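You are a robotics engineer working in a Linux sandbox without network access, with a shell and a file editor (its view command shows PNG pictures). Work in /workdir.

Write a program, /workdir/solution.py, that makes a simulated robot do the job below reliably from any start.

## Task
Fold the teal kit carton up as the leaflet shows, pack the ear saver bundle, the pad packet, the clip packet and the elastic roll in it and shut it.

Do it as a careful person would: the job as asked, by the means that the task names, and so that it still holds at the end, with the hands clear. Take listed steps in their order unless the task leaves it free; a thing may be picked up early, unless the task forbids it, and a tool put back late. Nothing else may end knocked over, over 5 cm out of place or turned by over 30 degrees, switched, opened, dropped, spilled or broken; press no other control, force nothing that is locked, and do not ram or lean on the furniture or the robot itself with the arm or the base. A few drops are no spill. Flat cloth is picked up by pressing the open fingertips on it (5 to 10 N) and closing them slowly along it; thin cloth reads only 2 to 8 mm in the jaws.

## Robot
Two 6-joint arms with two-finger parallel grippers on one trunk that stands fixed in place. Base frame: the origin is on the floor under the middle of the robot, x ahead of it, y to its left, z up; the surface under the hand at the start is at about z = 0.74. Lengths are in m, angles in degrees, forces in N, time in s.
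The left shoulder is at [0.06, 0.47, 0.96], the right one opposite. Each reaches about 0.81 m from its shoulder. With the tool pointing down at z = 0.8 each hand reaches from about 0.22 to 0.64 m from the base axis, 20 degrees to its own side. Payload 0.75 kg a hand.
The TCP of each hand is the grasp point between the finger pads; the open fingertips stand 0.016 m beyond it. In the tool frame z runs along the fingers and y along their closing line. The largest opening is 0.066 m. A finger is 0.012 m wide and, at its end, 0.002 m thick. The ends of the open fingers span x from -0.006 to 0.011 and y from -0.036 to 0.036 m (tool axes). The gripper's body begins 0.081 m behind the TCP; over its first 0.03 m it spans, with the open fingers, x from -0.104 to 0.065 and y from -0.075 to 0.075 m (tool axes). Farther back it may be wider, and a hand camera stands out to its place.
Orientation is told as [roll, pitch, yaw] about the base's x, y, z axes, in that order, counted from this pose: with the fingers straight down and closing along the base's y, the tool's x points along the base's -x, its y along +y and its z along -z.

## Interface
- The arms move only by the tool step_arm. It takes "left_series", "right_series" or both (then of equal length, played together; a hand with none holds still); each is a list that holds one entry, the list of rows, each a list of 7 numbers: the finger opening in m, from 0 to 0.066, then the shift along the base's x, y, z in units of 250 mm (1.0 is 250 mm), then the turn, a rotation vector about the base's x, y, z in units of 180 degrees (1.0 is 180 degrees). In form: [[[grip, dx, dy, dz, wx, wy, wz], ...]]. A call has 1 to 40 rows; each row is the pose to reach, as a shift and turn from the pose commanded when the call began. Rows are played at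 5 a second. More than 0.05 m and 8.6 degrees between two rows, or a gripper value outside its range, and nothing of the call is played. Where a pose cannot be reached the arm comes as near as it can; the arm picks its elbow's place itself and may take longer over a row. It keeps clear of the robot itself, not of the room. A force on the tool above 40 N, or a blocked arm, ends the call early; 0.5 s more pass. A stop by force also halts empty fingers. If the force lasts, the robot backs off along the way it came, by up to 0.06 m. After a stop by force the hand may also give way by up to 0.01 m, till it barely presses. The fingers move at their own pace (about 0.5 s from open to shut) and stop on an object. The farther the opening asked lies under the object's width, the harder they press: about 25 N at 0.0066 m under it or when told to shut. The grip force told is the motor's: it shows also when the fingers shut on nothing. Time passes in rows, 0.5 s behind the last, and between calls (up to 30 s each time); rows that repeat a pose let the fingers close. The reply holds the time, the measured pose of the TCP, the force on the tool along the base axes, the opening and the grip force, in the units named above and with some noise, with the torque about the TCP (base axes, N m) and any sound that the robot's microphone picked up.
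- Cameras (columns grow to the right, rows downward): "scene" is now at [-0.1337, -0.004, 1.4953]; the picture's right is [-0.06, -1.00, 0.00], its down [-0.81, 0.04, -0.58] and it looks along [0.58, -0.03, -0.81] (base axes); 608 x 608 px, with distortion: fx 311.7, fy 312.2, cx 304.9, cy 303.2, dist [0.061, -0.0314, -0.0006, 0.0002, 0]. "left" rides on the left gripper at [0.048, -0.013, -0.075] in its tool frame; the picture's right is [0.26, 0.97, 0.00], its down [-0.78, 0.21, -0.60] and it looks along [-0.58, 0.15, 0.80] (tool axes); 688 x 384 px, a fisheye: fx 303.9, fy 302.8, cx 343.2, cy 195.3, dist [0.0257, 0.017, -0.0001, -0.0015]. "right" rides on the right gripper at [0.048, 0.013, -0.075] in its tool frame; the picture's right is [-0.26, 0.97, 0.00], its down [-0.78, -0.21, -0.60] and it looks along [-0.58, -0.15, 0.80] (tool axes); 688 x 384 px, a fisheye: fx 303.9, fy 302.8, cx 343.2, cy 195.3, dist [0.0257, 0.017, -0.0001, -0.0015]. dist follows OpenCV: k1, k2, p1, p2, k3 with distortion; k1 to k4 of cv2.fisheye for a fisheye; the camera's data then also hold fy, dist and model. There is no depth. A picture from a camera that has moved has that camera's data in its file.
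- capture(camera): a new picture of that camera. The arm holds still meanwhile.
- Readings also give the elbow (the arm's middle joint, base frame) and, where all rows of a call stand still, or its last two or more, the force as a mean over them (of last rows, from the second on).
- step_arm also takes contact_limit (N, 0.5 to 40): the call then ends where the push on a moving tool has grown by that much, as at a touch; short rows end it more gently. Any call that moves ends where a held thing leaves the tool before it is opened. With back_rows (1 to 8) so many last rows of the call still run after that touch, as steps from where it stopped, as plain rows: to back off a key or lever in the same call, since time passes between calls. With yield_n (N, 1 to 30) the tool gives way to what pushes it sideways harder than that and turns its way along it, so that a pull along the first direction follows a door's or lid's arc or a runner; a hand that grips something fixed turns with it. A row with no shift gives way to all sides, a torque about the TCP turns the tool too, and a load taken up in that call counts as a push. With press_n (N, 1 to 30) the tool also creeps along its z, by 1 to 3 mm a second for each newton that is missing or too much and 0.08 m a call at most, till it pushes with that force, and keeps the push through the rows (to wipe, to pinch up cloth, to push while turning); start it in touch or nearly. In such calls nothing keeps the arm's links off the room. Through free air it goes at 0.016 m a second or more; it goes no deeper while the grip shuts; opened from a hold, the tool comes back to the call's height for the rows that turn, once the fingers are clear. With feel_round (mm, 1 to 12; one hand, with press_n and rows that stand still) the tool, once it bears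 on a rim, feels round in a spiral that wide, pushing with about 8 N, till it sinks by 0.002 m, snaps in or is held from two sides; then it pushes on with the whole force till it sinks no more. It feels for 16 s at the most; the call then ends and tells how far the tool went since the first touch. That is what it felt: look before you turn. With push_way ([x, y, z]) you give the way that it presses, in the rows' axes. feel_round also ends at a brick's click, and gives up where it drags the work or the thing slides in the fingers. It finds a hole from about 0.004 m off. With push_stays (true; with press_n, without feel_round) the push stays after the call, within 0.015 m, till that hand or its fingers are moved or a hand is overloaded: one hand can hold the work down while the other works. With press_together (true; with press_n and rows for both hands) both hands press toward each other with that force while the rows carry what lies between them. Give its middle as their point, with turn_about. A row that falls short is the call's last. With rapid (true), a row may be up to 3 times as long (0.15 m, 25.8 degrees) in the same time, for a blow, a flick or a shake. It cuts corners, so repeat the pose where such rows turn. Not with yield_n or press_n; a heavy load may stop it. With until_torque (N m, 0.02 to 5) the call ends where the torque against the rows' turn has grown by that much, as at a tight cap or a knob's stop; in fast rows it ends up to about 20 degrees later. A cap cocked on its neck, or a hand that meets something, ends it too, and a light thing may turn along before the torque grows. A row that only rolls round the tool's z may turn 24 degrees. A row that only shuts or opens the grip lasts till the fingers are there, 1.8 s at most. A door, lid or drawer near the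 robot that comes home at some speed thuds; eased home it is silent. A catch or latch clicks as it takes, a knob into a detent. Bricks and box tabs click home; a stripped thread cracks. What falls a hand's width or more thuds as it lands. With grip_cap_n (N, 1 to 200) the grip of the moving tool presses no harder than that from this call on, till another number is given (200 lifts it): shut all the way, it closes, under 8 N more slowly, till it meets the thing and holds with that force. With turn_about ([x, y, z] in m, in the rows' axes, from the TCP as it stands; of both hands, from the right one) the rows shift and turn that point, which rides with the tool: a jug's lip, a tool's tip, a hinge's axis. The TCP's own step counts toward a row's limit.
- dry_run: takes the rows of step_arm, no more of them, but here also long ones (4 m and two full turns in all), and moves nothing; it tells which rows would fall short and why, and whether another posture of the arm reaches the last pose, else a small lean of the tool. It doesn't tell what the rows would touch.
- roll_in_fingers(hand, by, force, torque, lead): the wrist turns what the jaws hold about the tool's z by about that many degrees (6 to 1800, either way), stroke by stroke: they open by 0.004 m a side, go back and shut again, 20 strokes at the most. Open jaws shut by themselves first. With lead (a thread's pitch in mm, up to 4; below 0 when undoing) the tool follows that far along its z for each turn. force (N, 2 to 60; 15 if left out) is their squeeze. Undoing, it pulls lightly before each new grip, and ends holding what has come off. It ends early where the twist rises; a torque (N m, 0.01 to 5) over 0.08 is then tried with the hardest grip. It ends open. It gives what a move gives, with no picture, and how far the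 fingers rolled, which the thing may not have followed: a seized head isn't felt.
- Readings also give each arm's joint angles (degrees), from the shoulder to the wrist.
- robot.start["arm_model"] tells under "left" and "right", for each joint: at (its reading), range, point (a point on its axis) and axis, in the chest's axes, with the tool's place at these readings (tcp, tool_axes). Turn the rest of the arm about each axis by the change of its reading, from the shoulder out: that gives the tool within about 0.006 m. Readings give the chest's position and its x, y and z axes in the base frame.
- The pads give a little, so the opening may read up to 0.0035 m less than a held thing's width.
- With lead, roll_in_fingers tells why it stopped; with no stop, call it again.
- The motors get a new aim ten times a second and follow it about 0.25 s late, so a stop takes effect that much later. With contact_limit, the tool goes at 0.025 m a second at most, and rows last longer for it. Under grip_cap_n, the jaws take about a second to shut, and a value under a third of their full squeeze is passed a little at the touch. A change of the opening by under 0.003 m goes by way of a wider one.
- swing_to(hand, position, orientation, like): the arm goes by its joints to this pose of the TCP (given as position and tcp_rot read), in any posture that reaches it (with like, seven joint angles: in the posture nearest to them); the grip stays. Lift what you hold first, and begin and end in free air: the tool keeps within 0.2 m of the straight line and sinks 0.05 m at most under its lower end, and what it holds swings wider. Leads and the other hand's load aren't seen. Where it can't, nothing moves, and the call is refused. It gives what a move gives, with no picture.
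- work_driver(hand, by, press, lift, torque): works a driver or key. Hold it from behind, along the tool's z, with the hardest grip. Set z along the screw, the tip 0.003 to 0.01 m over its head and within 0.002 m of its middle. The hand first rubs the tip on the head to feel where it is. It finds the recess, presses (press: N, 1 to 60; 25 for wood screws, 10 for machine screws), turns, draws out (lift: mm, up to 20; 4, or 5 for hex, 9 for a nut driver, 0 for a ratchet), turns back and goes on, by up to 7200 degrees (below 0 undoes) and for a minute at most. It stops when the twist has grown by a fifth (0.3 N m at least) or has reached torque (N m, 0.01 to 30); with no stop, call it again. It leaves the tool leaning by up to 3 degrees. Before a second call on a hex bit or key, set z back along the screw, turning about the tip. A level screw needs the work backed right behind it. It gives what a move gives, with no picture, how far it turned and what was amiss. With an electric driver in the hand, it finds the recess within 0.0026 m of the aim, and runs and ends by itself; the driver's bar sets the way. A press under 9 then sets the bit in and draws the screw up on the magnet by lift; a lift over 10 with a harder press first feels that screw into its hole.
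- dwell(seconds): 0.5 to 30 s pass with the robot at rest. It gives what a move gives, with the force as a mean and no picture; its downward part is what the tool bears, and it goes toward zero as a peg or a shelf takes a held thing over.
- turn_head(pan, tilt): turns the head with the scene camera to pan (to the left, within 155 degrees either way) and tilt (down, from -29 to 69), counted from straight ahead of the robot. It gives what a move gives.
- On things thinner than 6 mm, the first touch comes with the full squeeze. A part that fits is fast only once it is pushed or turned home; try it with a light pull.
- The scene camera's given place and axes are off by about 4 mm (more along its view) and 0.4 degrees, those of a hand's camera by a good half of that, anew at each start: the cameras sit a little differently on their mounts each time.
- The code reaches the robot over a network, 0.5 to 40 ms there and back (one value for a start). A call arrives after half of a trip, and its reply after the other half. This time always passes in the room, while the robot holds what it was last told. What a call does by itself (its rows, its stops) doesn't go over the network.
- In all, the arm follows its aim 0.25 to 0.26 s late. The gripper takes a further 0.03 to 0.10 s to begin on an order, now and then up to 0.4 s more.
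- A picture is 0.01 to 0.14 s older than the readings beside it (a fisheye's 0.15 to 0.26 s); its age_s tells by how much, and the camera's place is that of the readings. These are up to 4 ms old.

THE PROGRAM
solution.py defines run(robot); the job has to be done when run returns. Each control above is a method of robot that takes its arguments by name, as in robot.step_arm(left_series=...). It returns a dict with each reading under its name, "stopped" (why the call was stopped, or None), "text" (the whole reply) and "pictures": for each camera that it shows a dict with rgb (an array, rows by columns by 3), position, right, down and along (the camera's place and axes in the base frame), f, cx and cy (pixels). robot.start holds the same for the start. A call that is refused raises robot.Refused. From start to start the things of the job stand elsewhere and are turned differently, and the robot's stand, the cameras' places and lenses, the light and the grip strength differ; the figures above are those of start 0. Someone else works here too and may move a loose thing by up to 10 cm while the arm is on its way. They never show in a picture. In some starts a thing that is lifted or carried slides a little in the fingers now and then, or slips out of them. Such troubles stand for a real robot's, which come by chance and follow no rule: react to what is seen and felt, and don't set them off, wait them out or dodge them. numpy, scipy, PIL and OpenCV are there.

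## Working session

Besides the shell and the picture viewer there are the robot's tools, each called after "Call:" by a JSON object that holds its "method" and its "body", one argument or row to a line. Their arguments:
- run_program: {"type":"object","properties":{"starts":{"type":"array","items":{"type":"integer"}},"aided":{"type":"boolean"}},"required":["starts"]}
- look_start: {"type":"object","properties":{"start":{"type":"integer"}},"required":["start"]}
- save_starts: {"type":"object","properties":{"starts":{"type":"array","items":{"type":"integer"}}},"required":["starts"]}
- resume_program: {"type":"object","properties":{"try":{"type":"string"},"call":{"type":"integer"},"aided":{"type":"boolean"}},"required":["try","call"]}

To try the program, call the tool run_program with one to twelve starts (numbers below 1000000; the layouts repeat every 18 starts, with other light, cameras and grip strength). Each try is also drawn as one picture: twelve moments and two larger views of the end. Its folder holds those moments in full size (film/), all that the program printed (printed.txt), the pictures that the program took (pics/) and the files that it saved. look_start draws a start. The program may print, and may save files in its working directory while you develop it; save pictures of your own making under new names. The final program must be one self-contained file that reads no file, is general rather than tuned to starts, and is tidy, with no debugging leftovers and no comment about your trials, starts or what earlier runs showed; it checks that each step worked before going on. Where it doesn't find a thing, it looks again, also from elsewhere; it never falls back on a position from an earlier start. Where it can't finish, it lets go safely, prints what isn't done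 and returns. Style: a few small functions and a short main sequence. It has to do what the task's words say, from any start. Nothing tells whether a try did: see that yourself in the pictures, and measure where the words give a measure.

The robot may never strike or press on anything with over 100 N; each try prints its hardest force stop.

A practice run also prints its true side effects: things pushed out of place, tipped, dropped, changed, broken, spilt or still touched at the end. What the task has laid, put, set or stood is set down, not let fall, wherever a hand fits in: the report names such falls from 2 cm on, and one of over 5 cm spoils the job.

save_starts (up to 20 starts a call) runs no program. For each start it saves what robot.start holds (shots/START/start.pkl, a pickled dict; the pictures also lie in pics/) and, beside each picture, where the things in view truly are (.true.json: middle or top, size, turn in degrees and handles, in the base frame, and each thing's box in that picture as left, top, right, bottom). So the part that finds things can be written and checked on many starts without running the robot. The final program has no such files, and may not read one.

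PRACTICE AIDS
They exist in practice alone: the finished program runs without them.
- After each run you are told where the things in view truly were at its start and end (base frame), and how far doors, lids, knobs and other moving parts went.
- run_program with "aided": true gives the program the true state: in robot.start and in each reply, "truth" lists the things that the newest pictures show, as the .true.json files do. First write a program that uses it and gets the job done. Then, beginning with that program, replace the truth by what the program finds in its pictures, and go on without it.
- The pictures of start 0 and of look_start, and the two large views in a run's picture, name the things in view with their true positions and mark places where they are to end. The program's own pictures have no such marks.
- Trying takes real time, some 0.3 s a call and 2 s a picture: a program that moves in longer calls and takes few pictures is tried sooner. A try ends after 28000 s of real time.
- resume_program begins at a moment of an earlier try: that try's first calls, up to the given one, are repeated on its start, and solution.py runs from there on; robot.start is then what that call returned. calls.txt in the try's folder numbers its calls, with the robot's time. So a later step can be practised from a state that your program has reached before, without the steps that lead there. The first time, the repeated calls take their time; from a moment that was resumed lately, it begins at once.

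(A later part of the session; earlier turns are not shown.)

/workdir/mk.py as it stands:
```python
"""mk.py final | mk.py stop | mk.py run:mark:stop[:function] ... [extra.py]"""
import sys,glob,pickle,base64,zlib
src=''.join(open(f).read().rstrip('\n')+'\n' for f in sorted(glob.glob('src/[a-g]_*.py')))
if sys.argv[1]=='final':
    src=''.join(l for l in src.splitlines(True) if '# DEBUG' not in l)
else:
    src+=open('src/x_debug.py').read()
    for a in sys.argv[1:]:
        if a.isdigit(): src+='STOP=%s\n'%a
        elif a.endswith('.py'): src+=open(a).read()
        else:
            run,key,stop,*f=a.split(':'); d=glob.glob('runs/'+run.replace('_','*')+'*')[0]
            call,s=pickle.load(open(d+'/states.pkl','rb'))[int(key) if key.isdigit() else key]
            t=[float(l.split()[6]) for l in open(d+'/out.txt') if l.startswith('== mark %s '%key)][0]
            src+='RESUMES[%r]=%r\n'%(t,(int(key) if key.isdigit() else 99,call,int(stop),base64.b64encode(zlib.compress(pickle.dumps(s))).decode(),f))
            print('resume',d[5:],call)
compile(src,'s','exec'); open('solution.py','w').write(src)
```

Call:
{"method": "run_program", "body": {
  "starts": [433,419,423,420,421,422,424],
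  "aided": true
}}

```text
start 433: the program ran to its end; ended at 997 s after 504 calls; force stops 3, the hardest at 40 N; side effects: none; picture: runs/125_start433/film.png
truly, at the start (base frame, m): teal kit carton middle [0.325, -0.341, 0.741], turned 161.0 degrees; ear saver bundle middle [0.493, 0.067, 0.75], turned 19.0 degrees; teal kit carton inside top [0.324, -0.343, 0.743], turned 161.0 degrees; pad packet middle [0.462, -0.049, 0.751], turned 45.0 degrees; clip packet middle [0.293, 0.063, 0.751], turned -95.0 degrees; elastic roll middle [0.337, -0.065, 0.75], turned -125.0 degrees; teal kit carton right front ear middle [0.249, -0.181, 0.741], turned to -0.0 degrees (shut 90.0, open 0.0); teal kit carton inner wall middle [0.385, -0.163, 0.741], turned to -0.0 degrees (shut 90.0, open 0.0); teal kit carton wall top middle [0.375, -0.191, 0.741], turned to -0.0 degrees (shut 90.0, open 0.0); teal kit carton front wall middle [0.366, -0.22, 0.741], turned to -0.0 degrees (shut 90.0, open 0.0); wide pad middle [0.245, 0.23, 0.749], turned -85.0 degrees; teal kit carton left side middle [0.442, -0.381, 0.741], turned to 0.0 degrees (shut 90.0, open 0.0); teal kit carton back wall middle [0.284, -0.463, 0.741], turned to -0.0 degrees (shut 90.0, open 0.0); teal kit carton left back ear middle [0.401, -0.501, 0.741], turned to 0.0 degrees (shut 90.0, open 0.0); teal kit carton right side middle [0.208, -0.302, 0.741], turned to 0.0 degrees (shut 90.0, open 0.0); wide pad middle [0.245, 0.3, 0.749], turned -88.0 degrees
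truly, at the end (base frame, m): teal kit carton middle [0.364, -0.013, 0.741], turned 179.0 degrees; teal kit carton inside top [0.364, -0.015, 0.743], turned 179.0 degrees; temple pad middle [0.3, 0.43, 0.749], turned -93.0 degrees; temple pad middle [0.3, 0.365, 0.749], turned -86.0 degrees; wide pad middle [0.245, 0.37, 0.749], turned -94.0 degrees; wide pad middle [0.245, 0.44, 0.749], turned -87.0 degrees; chin guard middle [0.391, 0.34, 0.747], turned -88.0 degrees; wide pad middle [0.245, 0.3, 0.749], turned -88.0 degrees; shield visor middle [0.499, 0.34, 0.82], turned -93.0 degrees; wide pad middle [0.245, 0.23, 0.749], turned -85.0 degrees; teal kit carton back wall middle [0.363, -0.116, 0.768], turned to 87.8 degrees (shut 90.0, open 0.0); teal kit carton wall top middle [0.365, 0.085, 0.795], turned to 82.3 degrees (shut 90.0, open 0.0); teal kit carton front wall middle [0.365, 0.089, 0.768], turned to 89.5 degrees (shut 90.0, open 0.0); teal kit carton inner wall middle [0.365, 0.081, 0.769], turned to 96.9 degrees (shut 90.0, open 0.0); leaflet middle [0.706, -0.392, 0.873], turned -85.0 degrees; teal kit carton lid middle [0.364, -0.02, 0.791], turned to 94.2 degrees (shut 90.0, open 0.0)
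truly, parts that move: teal kit carton right front ear turns from 90 (shut) to 0 (open) degrees: -0 at the start, -30.3 to 148.6 on the way, 89.6 at the end; teal kit carton inner wall turns from 90 (shut) to 0 (open) degrees: -0 at the start, -0 to 110.6 on the way, 96.9 at the end; teal kit carton wall top turns from 90 (shut) to 0 (open) degrees: -0 at the start, -0.1 to 86.8 on the way, 82.3 at the end; teal kit carton front wall turns from 90 (shut) to 0 (open) degrees: -0 at the start, -0 to 90.5 on the way, 89.5 at the end; teal kit carton left side turns from 90 (shut) to 0 (open) degrees: 0 at the start, -0.2 to 143.7 on the way, 91.1 at the end; teal kit carton back wall turns from 90 (shut) to 0 (open) degrees: -0 at the start, -3.4 to 90.5 on the way, 87.8 at the end; teal kit carton left back ear turns from 90 (shut) to 0 (open) degrees: 0 at the start, -16.8 to 172 on the way, 89.5 at the end; teal kit carton right side turns from 90 (shut) to 0 (open) degrees: 0 at the start, 0 to 148.8 on the way, 90.8 at the end

start 419: the program ran to its end; ended at 984 s after 515 calls; force stops 2, the hardest at 40 N; side effects: none; picture: runs/125_start419/film.png
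truly, at the start (base frame, m): teal kit carton middle [0.374, -0.347, 0.741], turned 174.0 degrees; ear saver bundle middle [0.441, 0.112, 0.75], turned -64.0 degrees; teal kit carton inside top [0.374, -0.349, 0.743], turned 174.0 degrees; pad packet middle [0.442, -0.023, 0.751], turned -1.0 degrees; clip packet middle [0.54, -0.014, 0.751], turned -126.0 degrees; elastic roll middle [0.345, -0.071, 0.75], turned 86.0 degrees; teal kit carton right side middle [0.252, -0.334, 0.741], turned to 0.0 degrees (shut 90.0, open 0.0); teal kit carton inner wall middle [0.395, -0.161, 0.741], turned to -0.0 degrees (shut 90.0, open 0.0); teal kit carton right front ear middle [0.266, -0.207, 0.741], turned to -0.0 degrees (shut 90.0, open 0.0); teal kit carton back wall middle [0.36, -0.475, 0.741], turned to -0.0 degrees (shut 90.0, open 0.0); teal kit carton wall top middle [0.391, -0.19, 0.741], turned to -0.0 degrees (shut 90.0, open 0.0); teal kit carton front wall middle [0.388, -0.22, 0.741], turned to -0.0 degrees (shut 90.0, open 0.0); wide pad middle [0.295, 0.23, 0.749], turned -85.0 degrees; teal kit carton right back ear middle [0.238, -0.461, 0.741], turned to 0.0 degrees (shut 90.0, open 0.0); teal kit carton left side middle [0.496, -0.361, 0.741], turned to 0.0 degrees (shut 90.0, open 0.0); teal kit carton left back ear middle [0.482, -0.488, 0.741], turned to 0.0 degrees (shut 90.0, open 0.0)
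truly, at the end (base frame, m): teal kit carton middle [0.379, -0.023, 0.741], turned 177.0 degrees; teal kit carton inside top [0.379, -0.025, 0.743], turned 177.0 degrees; wide pad middle [0.295, 0.37, 0.749], turned -94.0 degrees; wide pad middle [0.295, 0.44, 0.749], turned -87.0 degrees; temple pad middle [0.35, 0.365, 0.749], turned -86.0 degrees; temple pad middle [0.35, 0.43, 0.749], turned -93.0 degrees; wide pad middle [0.295, 0.3, 0.749], turned -88.0 degrees; chin guard middle [0.441, 0.34, 0.747], turned -88.0 degrees; wide pad middle [0.295, 0.23, 0.749], turned -85.0 degrees; shield visor middle [0.549, 0.341, 0.82], turned -93.0 degrees; teal kit carton right back ear middle [0.308, -0.118, 0.768], turned to 89.5 degrees (shut 90.0, open 0.0); teal kit carton back wall middle [0.374, -0.126, 0.768], turned to 87.7 degrees (shut 90.0, open 0.0); teal kit carton wall top middle [0.384, 0.075, 0.794], turned to 94.0 degrees (shut 90.0, open 0.0); teal kit carton front wall middle [0.384, 0.079, 0.768], turned to 89.5 degrees (shut 90.0, open 0.0); teal kit carton inner wall middle [0.384, 0.072, 0.768], turned to 85.2 degrees (shut 90.0, open 0.0); teal kit carton lid flap middle [0.383, 0.067, 0.771], turned to 87.1 degrees (shut 90.0, open 0.0)
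truly, parts that move: teal kit carton right side turns from 90 (shut) to 0 (open) degrees: 0 at the start, -0.1 to 148.7 on the way, 90.1 at the end; teal kit carton inner wall turns from 90 (shut) to 0 (open) degrees: -0 at the start, -0.1 to 106 on the way, 85.2 at the end; teal kit carton right front ear turns from 90 (shut) to 0 (open) degrees: -0 at the start, -30 to 152.5 on the way, 89.6 at the end; teal kit carton back wall turns from 90 (shut) to 0 (open) degrees: -0 at the start, -1.1 to 90.5 on the way, 87.7 at the end; teal kit carton wall top turns from 90 (shut) to 0 (open) degrees: -0 at the start, -0.1 to 97.4 on the way, 94 at the end; teal kit carton front wall turns from 90 (shut) to 0 (open) degrees: -0 at the start, -0 to 90.5 on the way, 89.5 at the end; teal kit carton right back ear turns from 90 (shut) to 0 (open) degrees: 0 at the start, -30.3 to 172 on the way, 89.5 at the end; teal kit carton left side turns from 90 (shut) to 0 (open) degrees: 0 at the start, -0.4 to 144.3 on the way, 90.9 at the end

start 423: the program ran to its end; ended at 970 s after 508 calls; force stops 4, the hardest at 40 N; side effects: none; picture: runs/125_start423/film.png
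truly, at the start (base frame, m): teal kit carton middle [0.416, -0.192, 0.741], turned 147.0 degrees; ear saver bundle middle [0.381, 0.146, 0.75], turned -176.0 degrees; teal kit carton inside top [0.415, -0.194, 0.743], turned 147.0 degrees; pad packet middle [0.519, 0.286, 0.751], turned 116.0 degrees; clip packet middle [0.238, 0.269, 0.751], turned -61.0 degrees; elastic roll middle [0.574, 0.088, 0.75], turned -160.0 degrees; teal kit carton right side middle [0.313, -0.125, 0.741], turned to 0.0 degrees (shut 90.0, open 0.0); teal kit carton right front ear middle [0.383, -0.018, 0.741], turned to -0.0 degrees (shut 90.0, open 0.0); teal kit carton right back ear middle [0.243, -0.232, 0.741], turned to 0.0 degrees (shut 90.0, open 0.0); teal kit carton front wall middle [0.486, -0.085, 0.741], turned to -0.0 degrees (shut 90.0, open 0.0); teal kit carton back wall middle [0.346, -0.3, 0.741], turned to -0.0 degrees (shut 90.0, open 0.0); teal kit carton wall top middle [0.503, -0.06, 0.741], turned to -0.0 degrees (shut 90.0, open 0.0); teal kit carton inner wall middle [0.519, -0.036, 0.741], turned to 0.0 degrees (shut 90.0, open 0.0); teal kit carton left side middle [0.519, -0.26, 0.741], turned to 0.0 degrees (shut 90.0, open 0.0); teal kit carton right lid wing middle [0.182, -0.344, 0.741], turned to 0.0 degrees (shut 90.0, open 0.0); teal kit carton left front ear middle [0.589, -0.153, 0.741], turned to -0.0 degrees (shut 90.0, open 0.0)
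truly, at the end (base frame, m): teal kit carton middle [0.374, -0.018, 0.741], turned 179.0 degrees; teal kit carton inside top [0.374, -0.02, 0.743], turned 179.0 degrees; wide pad middle [0.245, 0.38, 0.749], turned -85.0 degrees; wide pad middle [0.245, 0.45, 0.749], turned -88.0 degrees; temple pad middle [0.3, 0.515, 0.749], turned -86.0 degrees; wide pad middle [0.245, 0.52, 0.749], turned -94.0 degrees; chin guard middle [0.391, 0.49, 0.747], turned -88.0 degrees; shield visor middle [0.499, 0.49, 0.82], turned -93.0 degrees; temple pad middle [0.3, 0.58, 0.749], turned -93.0 degrees; wide pad middle [0.245, 0.59, 0.749], turned -87.0 degrees; teal kit carton back wall middle [0.372, -0.121, 0.768], turned to 87.8 degrees (shut 90.0, open 0.0); teal kit carton wall top middle [0.375, 0.08, 0.794], turned to 92.4 degrees (shut 90.0, open 0.0); teal kit carton front wall middle [0.375, 0.084, 0.768], turned to 89.5 degrees (shut 90.0, open 0.0); teal kit carton inner wall middle [0.375, 0.076, 0.768], turned to 86.9 degrees (shut 90.0, open 0.0); teal kit carton lid middle [0.374, -0.025, 0.791], turned to 94.1 degrees (shut 90.0, open 0.0); teal kit carton right lid wing middle [0.285, -0.021, 0.77], turned to 99.2 degrees (shut 90.0, open 0.0)
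truly, parts that move: teal kit carton right side turns from 90 (shut) to 0 (open) degrees: 0 at the start, 0 to 150.6 on the way, 90.3 at the end; teal kit carton right front ear turns from 90 (shut) to 0 (open) degrees: -0 at the start, -36.6 to 149 on the way, 89.6 at the end; teal kit carton right back ear turns from 90 (shut) to 0 (open) degrees: 0 at the start, -37.1 to 172 on the way, 89.5 at the end; teal kit carton front wall turns from 90 (shut) to 0 (open) degrees: -0 at the start, -0.1 to 90.5 on the way, 89.5 at the end; teal kit carton back wall turns from 90 (shut) to 0 (open) degrees: -0 at the start, -3.1 to 90.5 on the way, 87.8 at the end; teal kit carton wall top turns from 90 (shut) to 0 (open) degrees: -0 at the start, -0.1 to 96.1 on the way, 92.4 at the end; teal kit carton inner wall turns from 90 (shut) to 0 (open) degrees: 0 at the start, -0.1 to 108.6 on the way, 86.9 at the end; teal kit carton left side turns from 90 (shut) to 0 (open) degrees: 0 at the start, -0.3 to 144 on the way, 90.5 at the end

start 420: the program ran to its end; ended at 952 s after 500 calls; force stops 1, the hardest at 40 N; side effects: none; picture: runs/125_start420/film.png
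truly, at the start (base frame, m): teal kit carton middle [0.304, -0.138, 0.741], turned -179.0 degrees; ear saver bundle middle [0.243, 0.178, 0.75], turned -84.0 degrees; teal kit carton inside top [0.304, -0.14, 0.743], turned -179.0 degrees; pad packet middle [0.488, 0.204, 0.751], turned -149.0 degrees; clip packet middle [0.389, 0.292, 0.751], turned 84.0 degrees; elastic roll middle [0.558, 0.021, 0.75], turned 102.0 degrees; teal kit carton front wall middle [0.301, -0.01, 0.741], turned to -0.0 degrees (shut 90.0, open 0.0); teal kit carton left side middle [0.427, -0.136, 0.741], turned to 0.0 degrees (shut 90.0, open 0.0); teal kit carton left front ear middle [0.424, -0.009, 0.741], turned to -0.0 degrees (shut 90.0, open 0.0); teal kit carton wall top middle [0.301, 0.02, 0.741], turned to -0.0 degrees (shut 90.0, open 0.0); teal kit carton inner wall middle [0.3, 0.049, 0.741], turned to 0.0 degrees (shut 90.0, open 0.0); shield visor middle [0.499, 0.49, 0.82], turned -93.0 degrees; teal kit carton right side middle [0.18, -0.14, 0.741], turned to -0.0 degrees (shut 90.0, open 0.0); teal kit carton right front ear middle [0.178, -0.013, 0.741], turned to -0.0 degrees (shut 90.0, open 0.0); teal kit carton back wall middle [0.306, -0.267, 0.741], turned to -0.0 degrees (shut 90.0, open 0.0); teal kit carton left back ear middle [0.429, -0.264, 0.741], turned to 0.0 degrees (shut 90.0, open 0.0)
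truly, at the end (base frame, m): teal kit carton middle [0.379, -0.021, 0.741], turned -180.0 degrees; teal kit carton inside top [0.379, -0.023, 0.743], turned -180.0 degrees; wide pad middle [0.245, 0.38, 0.749], turned -85.0 degrees; wide pad middle [0.245, 0.45, 0.749], turned -88.0 degrees; temple pad middle [0.3, 0.515, 0.749], turned -86.0 degrees; wide pad middle [0.245, 0.52, 0.749], turned -94.0 degrees; chin guard middle [0.391, 0.49, 0.747], turned -88.0 degrees; shield visor middle [0.499, 0.49, 0.82], turned -93.0 degrees; temple pad middle [0.3, 0.58, 0.749], turned -93.0 degrees; wide pad middle [0.245, 0.59, 0.749], turned -87.0 degrees; teal kit carton back wall middle [0.379, -0.124, 0.768], turned to 87.7 degrees (shut 90.0, open 0.0); teal kit carton wall top middle [0.378, 0.077, 0.794], turned to 91.3 degrees (shut 90.0, open 0.0); teal kit carton front wall middle [0.378, 0.08, 0.768], turned to 89.5 degrees (shut 90.0, open 0.0); teal kit carton inner wall middle [0.378, 0.073, 0.768], turned to 87.9 degrees (shut 90.0, open 0.0); teal kit carton lid middle [0.379, -0.028, 0.792], turned to 93.6 degrees (shut 90.0, open 0.0); teal kit carton right lid wing middle [0.291, -0.026, 0.771], turned to 101.4 degrees (shut 90.0, open 0.0)
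truly, parts that move: teal kit carton front wall turns from 90 (shut) to 0 (open) degrees: -0 at the start, -0 to 90.5 on the way, 89.5 at the end; teal kit carton left side turns from 90 (shut) to 0 (open) degrees: 0 at the start, -0.1 to 143.7 on the way, 90.4 at the end; teal kit carton left front ear turns from 90 (shut) to 0 (open) degrees: -0 at the start, -16.5 to 155.3 on the way, 89.6 at the end; teal kit carton wall top turns from 90 (shut) to 0 (open) degrees: -0 at the start, -0.1 to 96.5 on the way, 91.3 at the end; teal kit carton inner wall turns from 90 (shut) to 0 (open) degrees: 0 at the start, -0.1 to 110 on the way, 87.9 at the end; teal kit carton right side turns from 90 (shut) to 0 (open) degrees: -0 at the start, -0.1 to 148 on the way, 91 at the end; teal kit carton right front ear turns from 90 (shut) to 0 (open) degrees: -0 at the start, -27.8 to 153.1 on the way, 89.6 at the end; teal kit carton back wall turns from 90 (shut) to 0 (open) degrees: -0 at the start, -2.9 to 90.5 on the way, 87.7 at the end

start 421: the program ran to its end; ended at 903 s after 468 calls; force stops 0; side effects: none; picture: runs/125_start421/film.png
truly, at the start (base frame, m): teal kit carton middle [0.392, -0.112, 0.741], turned 157.0 degrees; ear saver bundle middle [0.268, 0.258, 0.75], turned 41.0 degrees; teal kit carton inside top [0.392, -0.113, 0.743], turned 157.0 degrees; pad packet middle [0.545, 0.148, 0.751], turned -6.0 degrees; clip packet middle [0.456, 0.219, 0.751], turned -101.0 degrees; elastic roll middle [0.308, 0.144, 0.75], turned 180.0 degrees; shield visor middle [0.499, 0.49, 0.82], turned -93.0 degrees; teal kit carton right side middle [0.279, -0.064, 0.741], turned to 0.0 degrees (shut 90.0, open 0.0); wide pad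 middle [0.245, 0.38, 0.749], turned -85.0 degrees; chin guard middle [0.391, 0.49, 0.747], turned -88.0 degrees; teal kit carton front wall middle [0.442, 0.006, 0.741], turned to -0.0 degrees (shut 90.0, open 0.0); teal kit carton right front ear middle [0.329, 0.054, 0.741], turned to -0.0 degrees (shut 90.0, open 0.0); wide pad middle [0.245, 0.45, 0.749], turned -88.0 degrees; teal kit carton wall top middle [0.454, 0.034, 0.741], turned to -0.0 degrees (shut 90.0, open 0.0); temple pad middle [0.3, 0.515, 0.749], turned -86.0 degrees; teal kit carton back wall middle [0.343, -0.23, 0.741], turned to -0.0 degrees (shut 90.0, open 0.0)
truly, at the end (base frame, m): teal kit carton middle [0.377, -0.023, 0.741], turned 179.0 degrees; teal kit carton inside top [0.377, -0.025, 0.743], turned 179.0 degrees; wide pad middle [0.245, 0.38, 0.749], turned -85.0 degrees; wide pad middle [0.245, 0.45, 0.749], turned -88.0 degrees; temple pad middle [0.3, 0.515, 0.749], turned -86.0 degrees; chin guard middle [0.391, 0.49, 0.747], turned -88.0 degrees; wide pad middle [0.245, 0.52, 0.749], turned -94.0 degrees; shield visor middle [0.499, 0.49, 0.82], turned -93.0 degrees; temple pad middle [0.3, 0.58, 0.749], turned -93.0 degrees; wide pad middle [0.245, 0.59, 0.749], turned -87.0 degrees; teal kit carton back wall middle [0.375, -0.126, 0.768], turned to 87.8 degrees (shut 90.0, open 0.0); teal kit carton wall top middle [0.38, 0.075, 0.794], turned to 91.4 degrees (shut 90.0, open 0.0); teal kit carton front wall middle [0.38, 0.079, 0.768], turned to 89.5 degrees (shut 90.0, open 0.0); teal kit carton inner wall middle [0.38, 0.072, 0.768], turned to 87.8 degrees (shut 90.0, open 0.0); teal kit carton lid middle [0.377, -0.03, 0.792], turned to 93.8 degrees (shut 90.0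, open 0.0); teal kit carton right lid wing middle [0.289, -0.025, 0.771], turned to 99.0 degrees (shut 90.0, open 0.0)
truly, parts that move: teal kit carton right side turns from 90 (shut) to 0 (open) degrees: 0 at the start, 0 to 151.1 on the way, 91 at the end; teal kit carton front wall turns from 90 (shut) to 0 (open) degrees: -0 at the start, -0 to 90.5 on the way, 89.5 at the end; teal kit carton right front ear turns from 90 (shut) to 0 (open) degrees: -0 at the start, -39.4 to 151.6 on the way, 89.6 at the end; teal kit carton wall top turns from 90 (shut) to 0 (open) degrees: -0 at the start, -0.1 to 96.2 on the way, 91.4 at the end; teal kit carton back wall turns from 90 (shut) to 0 (open) degrees: -0 at the start, -2.6 to 90.5 on the way, 87.8 at the end; teal kit carton lid turns from 90 (shut) to 0 (open) degrees: 0 at the start, -1.6 to 93.8 on the way, 93.8 at the end; teal kit carton lid flap turns from 90 (shut) to 0 (open) degrees: 0 at the start, -1.4 to 120.8 on the way, 86 at the end; teal kit carton left lid wing turns from 90 (shut) to 0 (open) degrees: 0 at the start, 0 to 172 on the way, 98.4 at the end

start 422: the program ran to its end; ended at 1092 s after 584 calls; force stops 0; side effects: none; picture: runs/125_start422/film.png
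truly, at the start (base frame, m): teal kit carton middle [0.487, -0.317, 0.741], turned -175.0 degrees; ear saver bundle middle [0.326, 0.026, 0.75], turned 69.0 degrees; teal kit carton inside top [0.487, -0.319, 0.743], turned -175.0 degrees; pad packet middle [0.435, 0.163, 0.751], turned -114.0 degrees; clip packet middle [0.591, 0.047, 0.751], turned 133.0 degrees; elastic roll middle [0.506, 0.036, 0.75], turned 82.0 degrees; teal kit carton right front ear middle [0.354, -0.201, 0.741], turned to -0.0 degrees (shut 90.0, open 0.0); teal kit carton right side middle [0.364, -0.328, 0.741], turned to 0.0 degrees (shut 90.0, open 0.0); teal kit carton front wall middle [0.476, -0.189, 0.741], turned to -0.0 degrees (shut 90.0, open 0.0); teal kit carton wall top middle [0.474, -0.16, 0.741], turned to -0.0 degrees (shut 90.0, open 0.0); teal kit carton inner wall middle [0.471, -0.13, 0.741], turned to 0.0 degrees (shut 90.0, open 0.0); wide pad middle [0.295, 0.23, 0.749], turned -85.0 degrees; teal kit carton right back ear middle [0.375, -0.455, 0.741], turned to 0.0 degrees (shut 90.0, open 0.0); teal kit carton back wall middle [0.498, -0.445, 0.741], turned to -0.0 degrees (shut 90.0, open 0.0); teal kit carton left front ear middle [0.599, -0.18, 0.741], turned to -0.0 degrees (shut 90.0, open 0.0); teal kit carton left side middle [0.61, -0.307, 0.741], turned to 0.0 degrees (shut 90.0, open 0.0)
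truly, at the end (base frame, m): teal kit carton middle [0.383, -0.017, 0.741], turned 179.0 degrees; teal kit carton inside top [0.383, -0.018, 0.743], turned 179.0 degrees; wide pad middle [0.295, 0.37, 0.749], turned -94.0 degrees; wide pad middle [0.295, 0.44, 0.749], turned -87.0 degrees; temple pad middle [0.35, 0.43, 0.749], turned -93.0 degrees; temple pad middle [0.35, 0.365, 0.749], turned -86.0 degrees; wide pad middle [0.295, 0.3, 0.749], turned -88.0 degrees; chin guard middle [0.441, 0.34, 0.747], turned -88.0 degrees; wide pad middle [0.295, 0.23, 0.749], turned -85.0 degrees; shield visor middle [0.549, 0.34, 0.82], turned -93.0 degrees; teal kit carton back wall middle [0.382, -0.119, 0.768], turned to 87.8 degrees (shut 90.0, open 0.0); teal kit carton wall top middle [0.384, 0.082, 0.794], turned to 91.1 degrees (shut 90.0, open 0.0); teal kit carton front wall middle [0.384, 0.085, 0.768], turned to 89.5 degrees (shut 90.0, open 0.0); teal kit carton inner wall middle [0.384, 0.078, 0.768], turned to 88.2 degrees (shut 90.0, open 0.0); teal kit carton lid middle [0.383, -0.024, 0.791], turned to 94.2 degrees (shut 90.0, open 0.0); teal kit carton right lid wing middle [0.294, -0.02, 0.77], turned to 98.8 degrees (shut 90.0, open 0.0)
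truly, parts that move: teal kit carton right front ear turns from 90 (shut) to 0 (open) degrees: -0 at the start, -27.5 to 152.1 on the way, 89.6 at the end; teal kit carton right side turns from 90 (shut) to 0 (open) degrees: 0 at the start, -0.3 to 147.6 on the way, 90.8 at the end; teal kit carton front wall turns from 90 (shut) to 0 (open) degrees: -0 at the start, -0 to 90.5 on the way, 89.5 at the end; teal kit carton wall top turns from 90 (shut) to 0 (open) degrees: -0 at the start, -0 to 92.6 on the way, 91.1 at the end; teal kit carton inner wall turns from 90 (shut) to 0 (open) degrees: 0 at the start, 0 to 109.4 on the way, 88.2 at the end; teal kit carton right back ear turns from 90 (shut) to 0 (open) degrees: 0 at the start, -27.8 to 172 on the way, 89.5 at the end; teal kit carton back wall turns from 90 (shut) to 0 (open) degrees: -0 at the start, -3.3 to 90.6 on the way, 87.8 at the end; teal kit carton left front ear turns from 90 (shut) to 0 (open) degrees: -0 at the start, -18.2 to 151.6 on the way, 89.6 at the end

start 424: the program ran to its end; ended at 1030 s after 561 calls; force stops 3, the hardest at 40 N; side effects: none; picture: runs/125_start424/film.png
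truly, at the start (base frame, m): teal kit carton middle [0.315, -0.141, 0.741], turned -176.0 degrees; ear saver bundle middle [0.256, 0.166, 0.75], turned 128.0 degrees; teal kit carton inside top [0.315, -0.142, 0.743], turned -176.0 degrees; pad packet middle [0.483, 0.163, 0.751], turned 15.0 degrees; clip packet middle [0.577, 0.136, 0.751], turned -96.0 degrees; elastic roll middle [0.552, 0.015, 0.75], turned -52.0 degrees; teal kit carton front wall middle [0.307, -0.013, 0.741], turned to -0.0 degrees (shut 90.0, open 0.0); teal kit carton left side middle [0.438, -0.133, 0.741], turned to 0.0 degrees (shut 90.0, open 0.0); teal kit carton wall top middle [0.305, 0.017, 0.741], turned to -0.0 degrees (shut 90.0, open 0.0); teal kit carton left front ear middle [0.43, -0.006, 0.741], turned to -0.0 degrees (shut 90.0, open 0.0); teal kit carton inner wall middle [0.303, 0.046, 0.741], turned to 0.0 degrees (shut 90.0, open 0.0); teal kit carton right side middle [0.192, -0.148, 0.741], turned to 0.0 degrees (shut 90.0, open 0.0); teal kit carton right front ear middle [0.184, -0.021, 0.741], turned to -0.0 degrees (shut 90.0, open 0.0); teal kit carton back wall middle [0.323, -0.269, 0.741], turned to -0.0 degrees (shut 90.0, open 0.0); teal kit carton left back ear middle [0.446, -0.26, 0.741], turned to 0.0 degrees (shut 90.0, open 0.0); teal kit carton right back ear middle [0.2, -0.276, 0.741], turned to 0.0 degrees (shut 90.0, open 0.0)
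truly, at the end (base frame, m): teal kit carton middle [0.377, -0.013, 0.741], turned -180.0 degrees; teal kit carton inside top [0.377, -0.015, 0.743], turned -180.0 degrees; wide pad middle [0.245, 0.38, 0.749], turned -85.0 degrees; wide pad middle [0.245, 0.45, 0.749], turned -88.0 degrees; temple pad middle [0.3, 0.515, 0.749], turned -86.0 degrees; chin guard middle [0.391, 0.49, 0.747], turned -88.0 degrees; wide pad middle [0.245, 0.52, 0.749], turned -94.0 degrees; shield visor middle [0.499, 0.49, 0.82], turned -93.0 degrees; temple pad middle [0.3, 0.58, 0.749], turned -93.0 degrees; wide pad middle [0.245, 0.59, 0.749], turned -87.0 degrees; teal kit carton right back ear middle [0.31, -0.111, 0.768], turned to 89.5 degrees (shut 90.0, open 0.0); teal kit carton back wall middle [0.377, -0.115, 0.768], turned to 87.8 degrees (shut 90.0, open 0.0); teal kit carton wall top middle [0.377, 0.086, 0.794], turned to 93.6 degrees (shut 90.0, open 0.0); teal kit carton front wall middle [0.377, 0.089, 0.768], turned to 89.5 degrees (shut 90.0, open 0.0); teal kit carton inner wall middle [0.377, 0.082, 0.768], turned to 85.7 degrees (shut 90.0, open 0.0); teal kit carton lid middle [0.377, -0.02, 0.791], turned to 94.0 degrees (shut 90.0, open 0.0)
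truly, parts that move: teal kit carton front wall turns from 90 (shut) to 0 (open) degrees: -0 at the start, -0 to 90.5 on the way, 89.5 at the end; teal kit carton left side turns from 90 (shut) to 0 (open) degrees: 0 at the start, 0 to 139.4 on the way, 89.8 at the end; teal kit carton wall top turns from 90 (shut) to 0 (open) degrees: -0 at the start, -0.1 to 94.2 on the way, 93.6 at the end; teal kit carton left front ear turns from 90 (shut) to 0 (open) degrees: -0 at the start, -6.9 to 167.3 on the way, 89.6 at the end; teal kit carton inner wall turns from 90 (shut) to 0 (open) degrees: 0 at the start, -0.1 to 112.2 on the way, 85.7 at the end; teal kit carton right side turns from 90 (shut) to 0 (open) degrees: 0 at the start, -0.1 to 148.9 on the way, 89.6 at the end; teal kit carton right front ear turns from 90 (shut) to 0 (open) degrees: -0 at the start, -30.5 to 151.3 on the way, 89.6 at the end; teal kit carton back wall turns from 90 (shut) to 0 (open) degrees: -0 at the start, -3.1 to 90.5 on the way, 87.8 at the end
```

```bash
cd /workdir && for s in 433 419 423 420 421 422 424; do echo "--- $s"; grep -h "BAD\|SOUND\|seat\| shut l\| free l\|== mark 11\|FAILED\|restored" runs/125_start$s/out.txt | cut -c1-130; sed -n '/restored/,/mark 10/p' runs/125_start$s/out.txt | grep "^move" | cut -c1-40; done; echo; sed -n '/== mark 5/,/== mark 8/p' runs/125_start433/out.txt | cut -c1-140
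```

```text
--- 433
BAD False 277.2
   SOUND 318 click, click
346 seated l e-2,3,-1 F23 g0.0/23 iw=97 wt=82 l=4 C368,-19,744/180/2
491 shut l e-1,1,-1 F-1 g65.9/0 l=93 lf=87 
493 before seat l e2,0,-1 F-2 g65.9/0 wt=82 
495 seated l e-2,2,-1 F22 g0.0/6 
497 after seat l e0,0,-1 F-2 g0.0/6 wt=82 
499 free l e-1,1,-1 F-2 g65.9/0 C364,-13,741/179/0
== mark 11 call 504 t 996.8 
--- 419
BAD False 291.4
   SOUND 346 click, click
359 seated l e-2,3,-3 F23 g0.0/22 iw=85 wt=94 l=2 C383,-33,750/178/5
502 shut l e1,1,-1 F-1 g65.8/0 l=92 lf=87 
504 before seat l e0,0,-1 F-2 g65.8/0 wt=94 
506 seated l e-3,3,-2 F22 g0.0/8 
508 after seat l e0,0,0 F-2 g0.0/7 wt=94 
510 free l e1,-1,0 F0 g66.0/0 
== mark 11 call 515 t 984.0 
--- 423
BAD False 296.3
   SOUND 279 click, click
291 seated l e-3,3,-2 F20 g0.0/24 wt=93 iw=86 l=3 C384,-25,749/180/4
495 shut l e-1,2,-3 F-1 g66.0/0 l=94 lf=86 
497 before seat l e0,0,1 F-1 g66.0/0 wt=92 
499 seated l e-1,4,-3 F23 g0.0/0 
501 after seat l e0,1,0 F-2 g0.0/0 wt=92 
503 free l e1,-1,1 F0 g66.0/0 C374,-18,741/179/0
== mark 11 call 508 t 969.9 
--- 420
BAD True 279.3
   SOUND 256 click, click
268 seated l e-1,3,-1 F21 g0.0/26 wt=92 iw=88 l=4 C374,-19,747/181/3
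--- slots restored
487 shut l e1,1,-2 F-1 g65.8/0 l=94 lf=86 
489 before seat l e1,-1,1 F-2 g65.8/0 wt=91 
491 seated l e-1,3,-1 F22 g0.0/9 
493 after seat l e1,0,1 F-1 g0.0/10 wt=91 
495 free l e1,0,-1 F-2 g66.0/0 
== mark 11 call 500 t 952.2 
move pad packet left yaw -92 roll 0 lean
move clip packet left yaw 234 roll 0 lea
move elastic roll left yaw 330 roll 0 le
--- 421
BAD True 279.5
   SOUND 252 click, click
264 seated l e-1,2,-2 F21 g0.0/25 wt=92 l=4 iw=88 C377,-26,746/180/2
--- slots restored
455 shut l e0,1,-2 F-1 g66.0/0 l=94 lf=86 
457 before seat l e0,0,0 F-2 g66.0/0 wt=91 
459 seated l e0,4,-2 F22 g0.0/8 
461 after seat l e1,1,0 F-2 g0.0/8 wt=91 
463 free l e1,0,0 F-2 g66.0/0 
== mark 11 call 468 t 903.0 
move pad packet left yaw -90 roll 0 lean
move clip packet left yaw -120 roll 0 le
move elastic roll left yaw -50 roll 0 le
--- 422
BAD True 279.6
   SOUND 298 click, click
310 seated l e-1,2,-1 F22 g0.0/26 wt=91 iw=88 l=4 C379,-21,746/180/3
--- slots restored
571 shut l e-1,1,-3 F-1 g65.7/0 l=94 lf=86 
573 before seat l e-1,0,-2 F-3 g65.7/0 wt=91 
575 seated l e-1,2,-1 F24 g0.0/10 
577 after seat l e0,0,-1 F0 g0.0/9 wt=91 
579 free l e0,0,-1 F-1 g66.0/0 
== mark 11 call 584 t 1091.8 
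move pad packet left yaw -92 roll 0 lean
move clip packet left yaw -122 roll 0 le
move elastic roll left yaw -50 roll 0 le
--- 424
BAD True 299.3
   SOUND 287 click, click
302 seated l e-1,2,0 F26 g0.0/0 wt=94 iw=85 l=3 C372,-23,749/180/4
--- slots restored
548 shut l e1,1,-1 F-1 g65.8/0 l=93 lf=86 
550 before seat l e1,0,1 F0 g65.8/0 wt=94 
552 seated l e-1,3,0 F22 g0.0/3 
554 after seat l e1,0,1 F-1 g0.0/2 wt=94 
556 free l e1,2,-1 F-2 g66.0/0 C377,-13,741/180/0
== mark 11 call 561 t 1030.3 
move pad packet left yaw -90 roll 0 lean
move clip packet left yaw 304 roll 0 lea
move elastic roll left yaw 330 roll 0 le
move clip packet left yaw 278 roll 0 lea
move elastic roll left yaw 320 roll 0 le

== mark 5 call 273 t 524.6 
278 under l e4,4,0 F0 g0.0/24 rs=81 C378,-125,762/181/9
281 down l e2,1,0 F0 g0.0/23 iw=2 wt=2 fw=3 rs=87 C378,-128,745/182/2
283 see 384,-125/181.2 err 6,3/-0.8
285 hold r e-2,0,1 F20 g0.0/23 fw=6 C378,-129,741/182/0
286 bent l e-2,-1,-1 F-2 g0.0/23 wt=46 fw=0 
290 see 379,-131/181.2 err 0,-1/0.2 wt=46(46)
295 under l e2,-1,0 F-2 g65.9/0 rs=81 C377,-129,763/182/9
298 down l e2,-1,0 F0 g65.9/0 bw=2 rs=87 C379,-129,750/182/4
300 see 387,-130/180.5 err 8,-1/-1.5
302 hold r e-2,0,1 F22 g0.0/23 fw=19 bw=0 C378,-129,741/182/0
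305 bent l e-2,1,-2 F-4 g0.0/23 wt=44 fw=50 ls=80 rs=81 
309 see 378,-131/181.3 err 0,-1/0.3 fw=47(49)
311 hold r e2,0,1 F20 g0.0/24 
314 see 380,-132/181.2 err 2,-2/0.2
315 rolled l e6,1,7 F0 g18.9/3 rfe=90 iw=77 wt=87 fw=89 ls=89 rs=89 lfe=90 C378,-131,741/181/0
316 pinch l e6,-1,11 F3 g10.9/30 iw=111 wt=67 
   SOUND 318 click, click
== mark 6 call 319 t 639.8 iw=100 wt=80 C370,-22,742/180/0
321 see 370,-22/179.4 err 0,0/-0.6 rs=81(89) rfe=78(90) lfe=81(90)
327 squared r e1,1,1 F0 g39.9/0 ls=91 C358,-23,741/180/0
332 squared r e1,1,-2 F-3 g39.9/0 rs=91 C369,-24,741/180/0
334 shear l e-1,-1,-3 F6 g12.6/30 fw=90 C368,-19,741/180/0
335 back l e-3,3,-2 F8 g8.4/30 C366,-18,741/180/0
== mark 7 call 336 t 669.6 
338 tipped l e-1,0,-4 F-2 g8.4/30 l=-2 C368,-21,766/180/9
344 see 372,-18/179.6 err 4,1/-0.4 bw=8(-0) rfe=79(90) lfe=79(90)
346 seated l e-2,3,-1 F23 g0.0/23 iw=97 wt=82 l=4 C368,-19,744/180/2
349 hold l e-1,3,-1 F18 g0.0/23 l=6 C368,-18,741/180/0
351 lid held r e0,-2,0 F-1 g2.1/30 l=11 
353 upright r e0,0,1 F-1 g2.1/30 bw=85 l=5 
== mark 8 call 355 t 712.6 
```

```bash
cd /workdir && cp old/src_124/f_shut.py src/f_shut.py && python3 mk.py final && cmp solution.py old/solution_124.py && echo same && grep -c "DEBUG\|truth\|pickle" solution.py
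```

```text
same
0
```

Call:
{"method": "run_program", "body": {
  "starts": [436,437,438,439,440,441,442,443,444,445,446,447]
}}

```text
start 436: the program ran to its end; ended at 919 s after 470 calls; force stops 0; side effects: none; picture: runs/126_start436/film.png
truly, at the start (base frame, m): teal kit carton middle [0.319, -0.191, 0.741], turned 176.0 degrees; ear saver bundle middle [0.409, 0.223, 0.75], turned -7.0 degrees; teal kit carton inside top [0.319, -0.193, 0.743], turned 176.0 degrees; pad packet middle [0.515, 0.031, 0.751], turned 90.0 degrees; clip packet middle [0.273, 0.116, 0.751], turned -52.0 degrees; elastic roll middle [0.437, 0.118, 0.75], turned 30.0 degrees; teal kit carton left side middle [0.442, -0.199, 0.741], turned to 0.0 degrees (shut 90.0, open 0.0); teal kit carton front wall middle [0.327, -0.063, 0.741], turned to -0.0 degrees (shut 90.0, open 0.0); teal kit carton left front ear middle [0.45, -0.072, 0.741], turned to -0.0 degrees (shut 90.0, open 0.0); teal kit carton back wall middle [0.311, -0.319, 0.741], turned to -0.0 degrees (shut 90.0, open 0.0); teal kit carton inner wall middle [0.331, -0.004, 0.741], turned to 0.0 degrees (shut 90.0, open 0.0); teal kit carton left back ear middle [0.434, -0.326, 0.741], turned to 0.0 degrees (shut 90.0, open 0.0); teal kit carton wall top middle [0.329, -0.034, 0.741], turned to -0.0 degrees (shut 90.0, open 0.0); wide pad middle [0.245, 0.28, 0.749], turned -85.0 degrees; teal kit carton right side middle [0.196, -0.184, 0.741], turned to 0.0 degrees (shut 90.0, open 0.0); teal kit carton right front ear middle [0.205, -0.056, 0.741], turned to -0.0 degrees (shut 90.0, open 0.0)
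truly, at the end (base frame, m): teal kit carton middle [0.377, -0.01, 0.741], turned 180.0 degrees; teal kit carton inside top [0.377, -0.012, 0.743], turned 180.0 degrees; temple pad middle [0.3, 0.415, 0.749], turned -86.0 degrees; wide pad middle [0.245, 0.42, 0.749], turned -94.0 degrees; wide pad middle [0.245, 0.35, 0.749], turned -88.0 degrees; temple pad middle [0.3, 0.48, 0.749], turned -93.0 degrees; chin guard middle [0.391, 0.39, 0.747], turned -88.0 degrees; wide pad middle [0.245, 0.49, 0.749], turned -87.0 degrees; shield visor middle [0.499, 0.39, 0.82], turned -93.0 degrees; wide pad middle [0.245, 0.28, 0.749], turned -85.0 degrees; teal kit carton back wall middle [0.377, -0.113, 0.768], turned to 87.7 degrees (shut 90.0, open 0.0); teal kit carton wall top middle [0.377, 0.089, 0.794], turned to 91.0 degrees (shut 90.0, open 0.0); teal kit carton front wall middle [0.377, 0.092, 0.768], turned to 89.5 degrees (shut 90.0, open 0.0); teal kit carton inner wall middle [0.377, 0.085, 0.768], turned to 88.2 degrees (shut 90.0, open 0.0); teal kit carton lid middle [0.377, -0.017, 0.793], turned to 93.4 degrees (shut 90.0, open 0.0); teal kit carton right lid wing middle [0.288, -0.014, 0.772], turned to 98.0 degrees (shut 90.0, open 0.0)
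truly, parts that move: teal kit carton left side turns from 90 (shut) to 0 (open) degrees: 0 at the start, -0.1 to 142 on the way, 90.7 at the end; teal kit carton front wall turns from 90 (shut) to 0 (open) degrees: -0 at the start, -0 to 90.5 on the way, 89.5 at the end; teal kit carton left front ear turns from 90 (shut) to 0 (open) degrees: -0 at the start, -12.4 to 151 on the way, 89.6 at the end; teal kit carton back wall turns from 90 (shut) to 0 (open) degrees: -0 at the start, -3.2 to 90.5 on the way, 87.7 at the end; teal kit carton inner wall turns from 90 (shut) to 0 (open) degrees: 0 at the start, -0.1 to 108.9 on the way, 88.2 at the end; teal kit carton left back ear turns from 90 (shut) to 0 (open) degrees: 0 at the start, -12.7 to 172 on the way, 89.5 at the end; teal kit carton wall top turns from 90 (shut) to 0 (open) degrees: -0 at the start, -0.1 to 96.2 on the way, 91 at the end; teal kit carton right side turns from 90 (shut) to 0 (open) degrees: 0 at the start, 0 to 149.7 on the way, 91 at the end
The carton is folded, packed and shut.

start 437: the program ran to its end; ended at 968 s after 497 calls; force stops 2, the hardest at 40 N; side effects: none; picture: runs/126_start437/film.png
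truly, at the start (base frame, m): teal kit carton middle [0.374, -0.348, 0.741], turned 174.0 degrees; ear saver bundle middle [0.441, 0.112, 0.75], turned -64.0 degrees; teal kit carton inside top [0.374, -0.349, 0.743], turned 174.0 degrees; pad packet middle [0.442, -0.023, 0.751], turned -1.0 degrees; clip packet middle [0.54, -0.014, 0.751], turned -126.0 degrees; elastic roll middle [0.345, -0.071, 0.75], turned 86.0 degrees; teal kit carton inner wall middle [0.395, -0.161, 0.741], turned to -0.0 degrees (shut 90.0, open 0.0); teal kit carton right front ear middle [0.266, -0.207, 0.741], turned to -0.0 degrees (shut 90.0, open 0.0); teal kit carton wall top middle [0.391, -0.19, 0.741], turned to -0.0 degrees (shut 90.0, open 0.0); wide pad middle [0.295, 0.23, 0.749], turned -85.0 degrees; teal kit carton front wall middle [0.388, -0.22, 0.741], turned to -0.0 degrees (shut 90.0, open 0.0); teal kit carton back wall middle [0.36, -0.475, 0.741], turned to -0.0 degrees (shut 90.0, open 0.0); teal kit carton left back ear middle [0.482, -0.488, 0.741], turned to 0.0 degrees (shut 90.0, open 0.0); teal kit carton left side middle [0.496, -0.361, 0.741], turned to 0.0 degrees (shut 90.0, open 0.0); wide pad middle [0.295, 0.3, 0.749], turned -88.0 degrees; teal kit carton right back ear middle [0.237, -0.461, 0.741], turned to 0.0 degrees (shut 90.0, open 0.0)
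truly, at the end (base frame, m): teal kit carton middle [0.372, -0.028, 0.741], turned 178.0 degrees; teal kit carton inside top [0.371, -0.03, 0.743], turned 178.0 degrees; wide pad middle [0.295, 0.37, 0.749], turned -94.0 degrees; wide pad middle [0.295, 0.44, 0.749], turned -87.0 degrees; temple pad middle [0.35, 0.365, 0.749], turned -86.0 degrees; temple pad middle [0.35, 0.43, 0.749], turned -93.0 degrees; wide pad middle [0.295, 0.3, 0.749], turned -88.0 degrees; chin guard middle [0.441, 0.34, 0.747], turned -88.0 degrees; wide pad middle [0.295, 0.23, 0.749], turned -85.0 degrees; shield visor middle [0.549, 0.34, 0.82], turned -93.0 degrees; teal kit carton back wall middle [0.368, -0.13, 0.768], turned to 87.7 degrees (shut 90.0, open 0.0); teal kit carton wall top middle [0.375, 0.071, 0.794], turned to 92.9 degrees (shut 90.0, open 0.0); teal kit carton front wall middle [0.375, 0.074, 0.768], turned to 89.5 degrees (shut 90.0, open 0.0); teal kit carton inner wall middle [0.375, 0.067, 0.768], turned to 86.4 degrees (shut 90.0, open 0.0); teal kit carton lid flap middle [0.375, 0.062, 0.77], turned to 86.8 degrees (shut 90.0, open 0.0); teal kit carton lid middle [0.371, -0.035, 0.793], turned to 92.9 degrees (shut 90.0, open 0.0)
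truly, parts that move: teal kit carton inner wall turns from 90 (shut) to 0 (open) degrees: -0 at the start, -0.1 to 110.5 on the way, 86.4 at the end; teal kit carton right front ear turns from 90 (shut) to 0 (open) degrees: -0 at the start, -32.6 to 150.6 on the way, 89.6 at the end; teal kit carton wall top turns from 90 (shut) to 0 (open) degrees: -0 at the start, -0.1 to 93.3 on the way, 92.9 at the end; teal kit carton front wall turns from 90 (shut) to 0 (open) degrees: -0 at the start, -0.2 to 90.5 on the way, 89.5 at the end; teal kit carton back wall turns from 90 (shut) to 0 (open) degrees: -0 at the start, -3.1 to 90.5 on the way, 87.7 at the end; teal kit carton left back ear turns from 90 (shut) to 0 (open) degrees: 0 at the start, -16.5 to 172 on the way, 89.5 at the end; teal kit carton left side turns from 90 (shut) to 0 (open) degrees: 0 at the start, -0.1 to 143.6 on the way, 91.1 at the end; teal kit carton right back ear turns from 90 (shut) to 0 (open) degrees: 0 at the start, -33 to 172 on the way, 89.5 at the end
The carton is folded, packed and shut.

start 438: the program ran to its end; ended at 864 s after 430 calls; force stops 2, the hardest at 40 N; side effects: none; picture: runs/126_start438/film.png
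truly, at the start (base frame, m): teal kit carton middle [0.304, -0.138, 0.741], turned -179.0 degrees; ear saver bundle middle [0.243, 0.178, 0.75], turned -84.0 degrees; teal kit carton inside top [0.304, -0.14, 0.743], turned -179.0 degrees; pad packet middle [0.487, 0.204, 0.751], turned -149.0 degrees; clip packet middle [0.389, 0.292, 0.751], turned 84.0 degrees; elastic roll middle [0.558, 0.021, 0.75], turned 102.0 degrees; teal kit carton left side middle [0.427, -0.136, 0.741], turned to 0.0 degrees (shut 90.0, open 0.0); teal kit carton left back ear middle [0.429, -0.264, 0.741], turned to 0.0 degrees (shut 90.0, open 0.0); teal kit carton back wall middle [0.306, -0.267, 0.741], turned to -0.0 degrees (shut 90.0, open 0.0); teal kit carton left front ear middle [0.424, -0.009, 0.741], turned to -0.0 degrees (shut 90.0, open 0.0); teal kit carton front wall middle [0.301, -0.01, 0.741], turned to -0.0 degrees (shut 90.0, open 0.0); teal kit carton inner wall middle [0.3, 0.049, 0.741], turned to 0.0 degrees (shut 90.0, open 0.0); teal kit carton wall top middle [0.301, 0.02, 0.741], turned to -0.0 degrees (shut 90.0, open 0.0); teal kit carton right side middle [0.18, -0.14, 0.741], turned to -0.0 degrees (shut 90.0, open 0.0); wide pad middle [0.245, 0.38, 0.749], turned -85.0 degrees; teal kit carton right back ear middle [0.183, -0.268, 0.741], turned to 0.0 degrees (shut 90.0, open 0.0)
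truly, at the end (base frame, m): teal kit carton middle [0.362, -0.018, 0.741], turned -179.0 degrees; teal kit carton inside top [0.362, -0.02, 0.743], turned -179.0 degrees; wide pad middle [0.245, 0.38, 0.749], turned -85.0 degrees; wide pad middle [0.245, 0.45, 0.749], turned -88.0 degrees; temple pad middle [0.3, 0.515, 0.749], turned -86.0 degrees; wide pad middle [0.245, 0.52, 0.749], turned -94.0 degrees; chin guard middle [0.391, 0.49, 0.747], turned -88.0 degrees; shield visor middle [0.499, 0.491, 0.82], turned -93.0 degrees; temple pad middle [0.3, 0.58, 0.749], turned -93.0 degrees; wide pad middle [0.245, 0.59, 0.749], turned -87.0 degrees; teal kit carton back wall middle [0.363, -0.121, 0.768], turned to 87.8 degrees (shut 90.0, open 0.0); teal kit carton wall top middle [0.36, 0.08, 0.794], turned to 91.5 degrees (shut 90.0, open 0.0); teal kit carton front wall middle [0.36, 0.084, 0.768], turned to 89.5 degrees (shut 90.0, open 0.0); teal kit carton inner wall middle [0.36, 0.077, 0.768], turned to 87.7 degrees (shut 90.0, open 0.0); teal kit carton lid middle [0.362, -0.025, 0.792], turned to 93.8 degrees (shut 90.0, open 0.0); teal kit carton right lid wing middle [0.273, -0.024, 0.771], turned to 99.0 degrees (shut 90.0, open 0.0)
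truly, parts that move: teal kit carton left side turns from 90 (shut) to 0 (open) degrees: 0 at the start, -0.1 to 144.6 on the way, 91.2 at the end; teal kit carton left back ear turns from 90 (shut) to 0 (open) degrees: 0 at the start, -18.9 to 172 on the way, 89.5 at the end; teal kit carton back wall turns from 90 (shut) to 0 (open) degrees: -0 at the start, -3.4 to 90.5 on the way, 87.8 at the end; teal kit carton left front ear turns from 90 (shut) to 0 (open) degrees: -0 at the start, -18.6 to 152.4 on the way, 89.6 at the end; teal kit carton front wall turns from 90 (shut) to 0 (open) degrees: -0 at the start, -0.2 to 90.5 on the way, 89.5 at the end; teal kit carton inner wall turns from 90 (shut) to 0 (open) degrees: 0 at the start, -0.1 to 110 on the way, 87.7 at the end; teal kit carton wall top turns from 90 (shut) to 0 (open) degrees: -0 at the start, -0.1 to 91.8 on the way, 91.5 at the end; teal kit carton right side turns from 90 (shut) to 0 (open) degrees: -0 at the start, -0.1 to 149.3 on the way, 90.4 at the end
The carton is folded, packed and shut.

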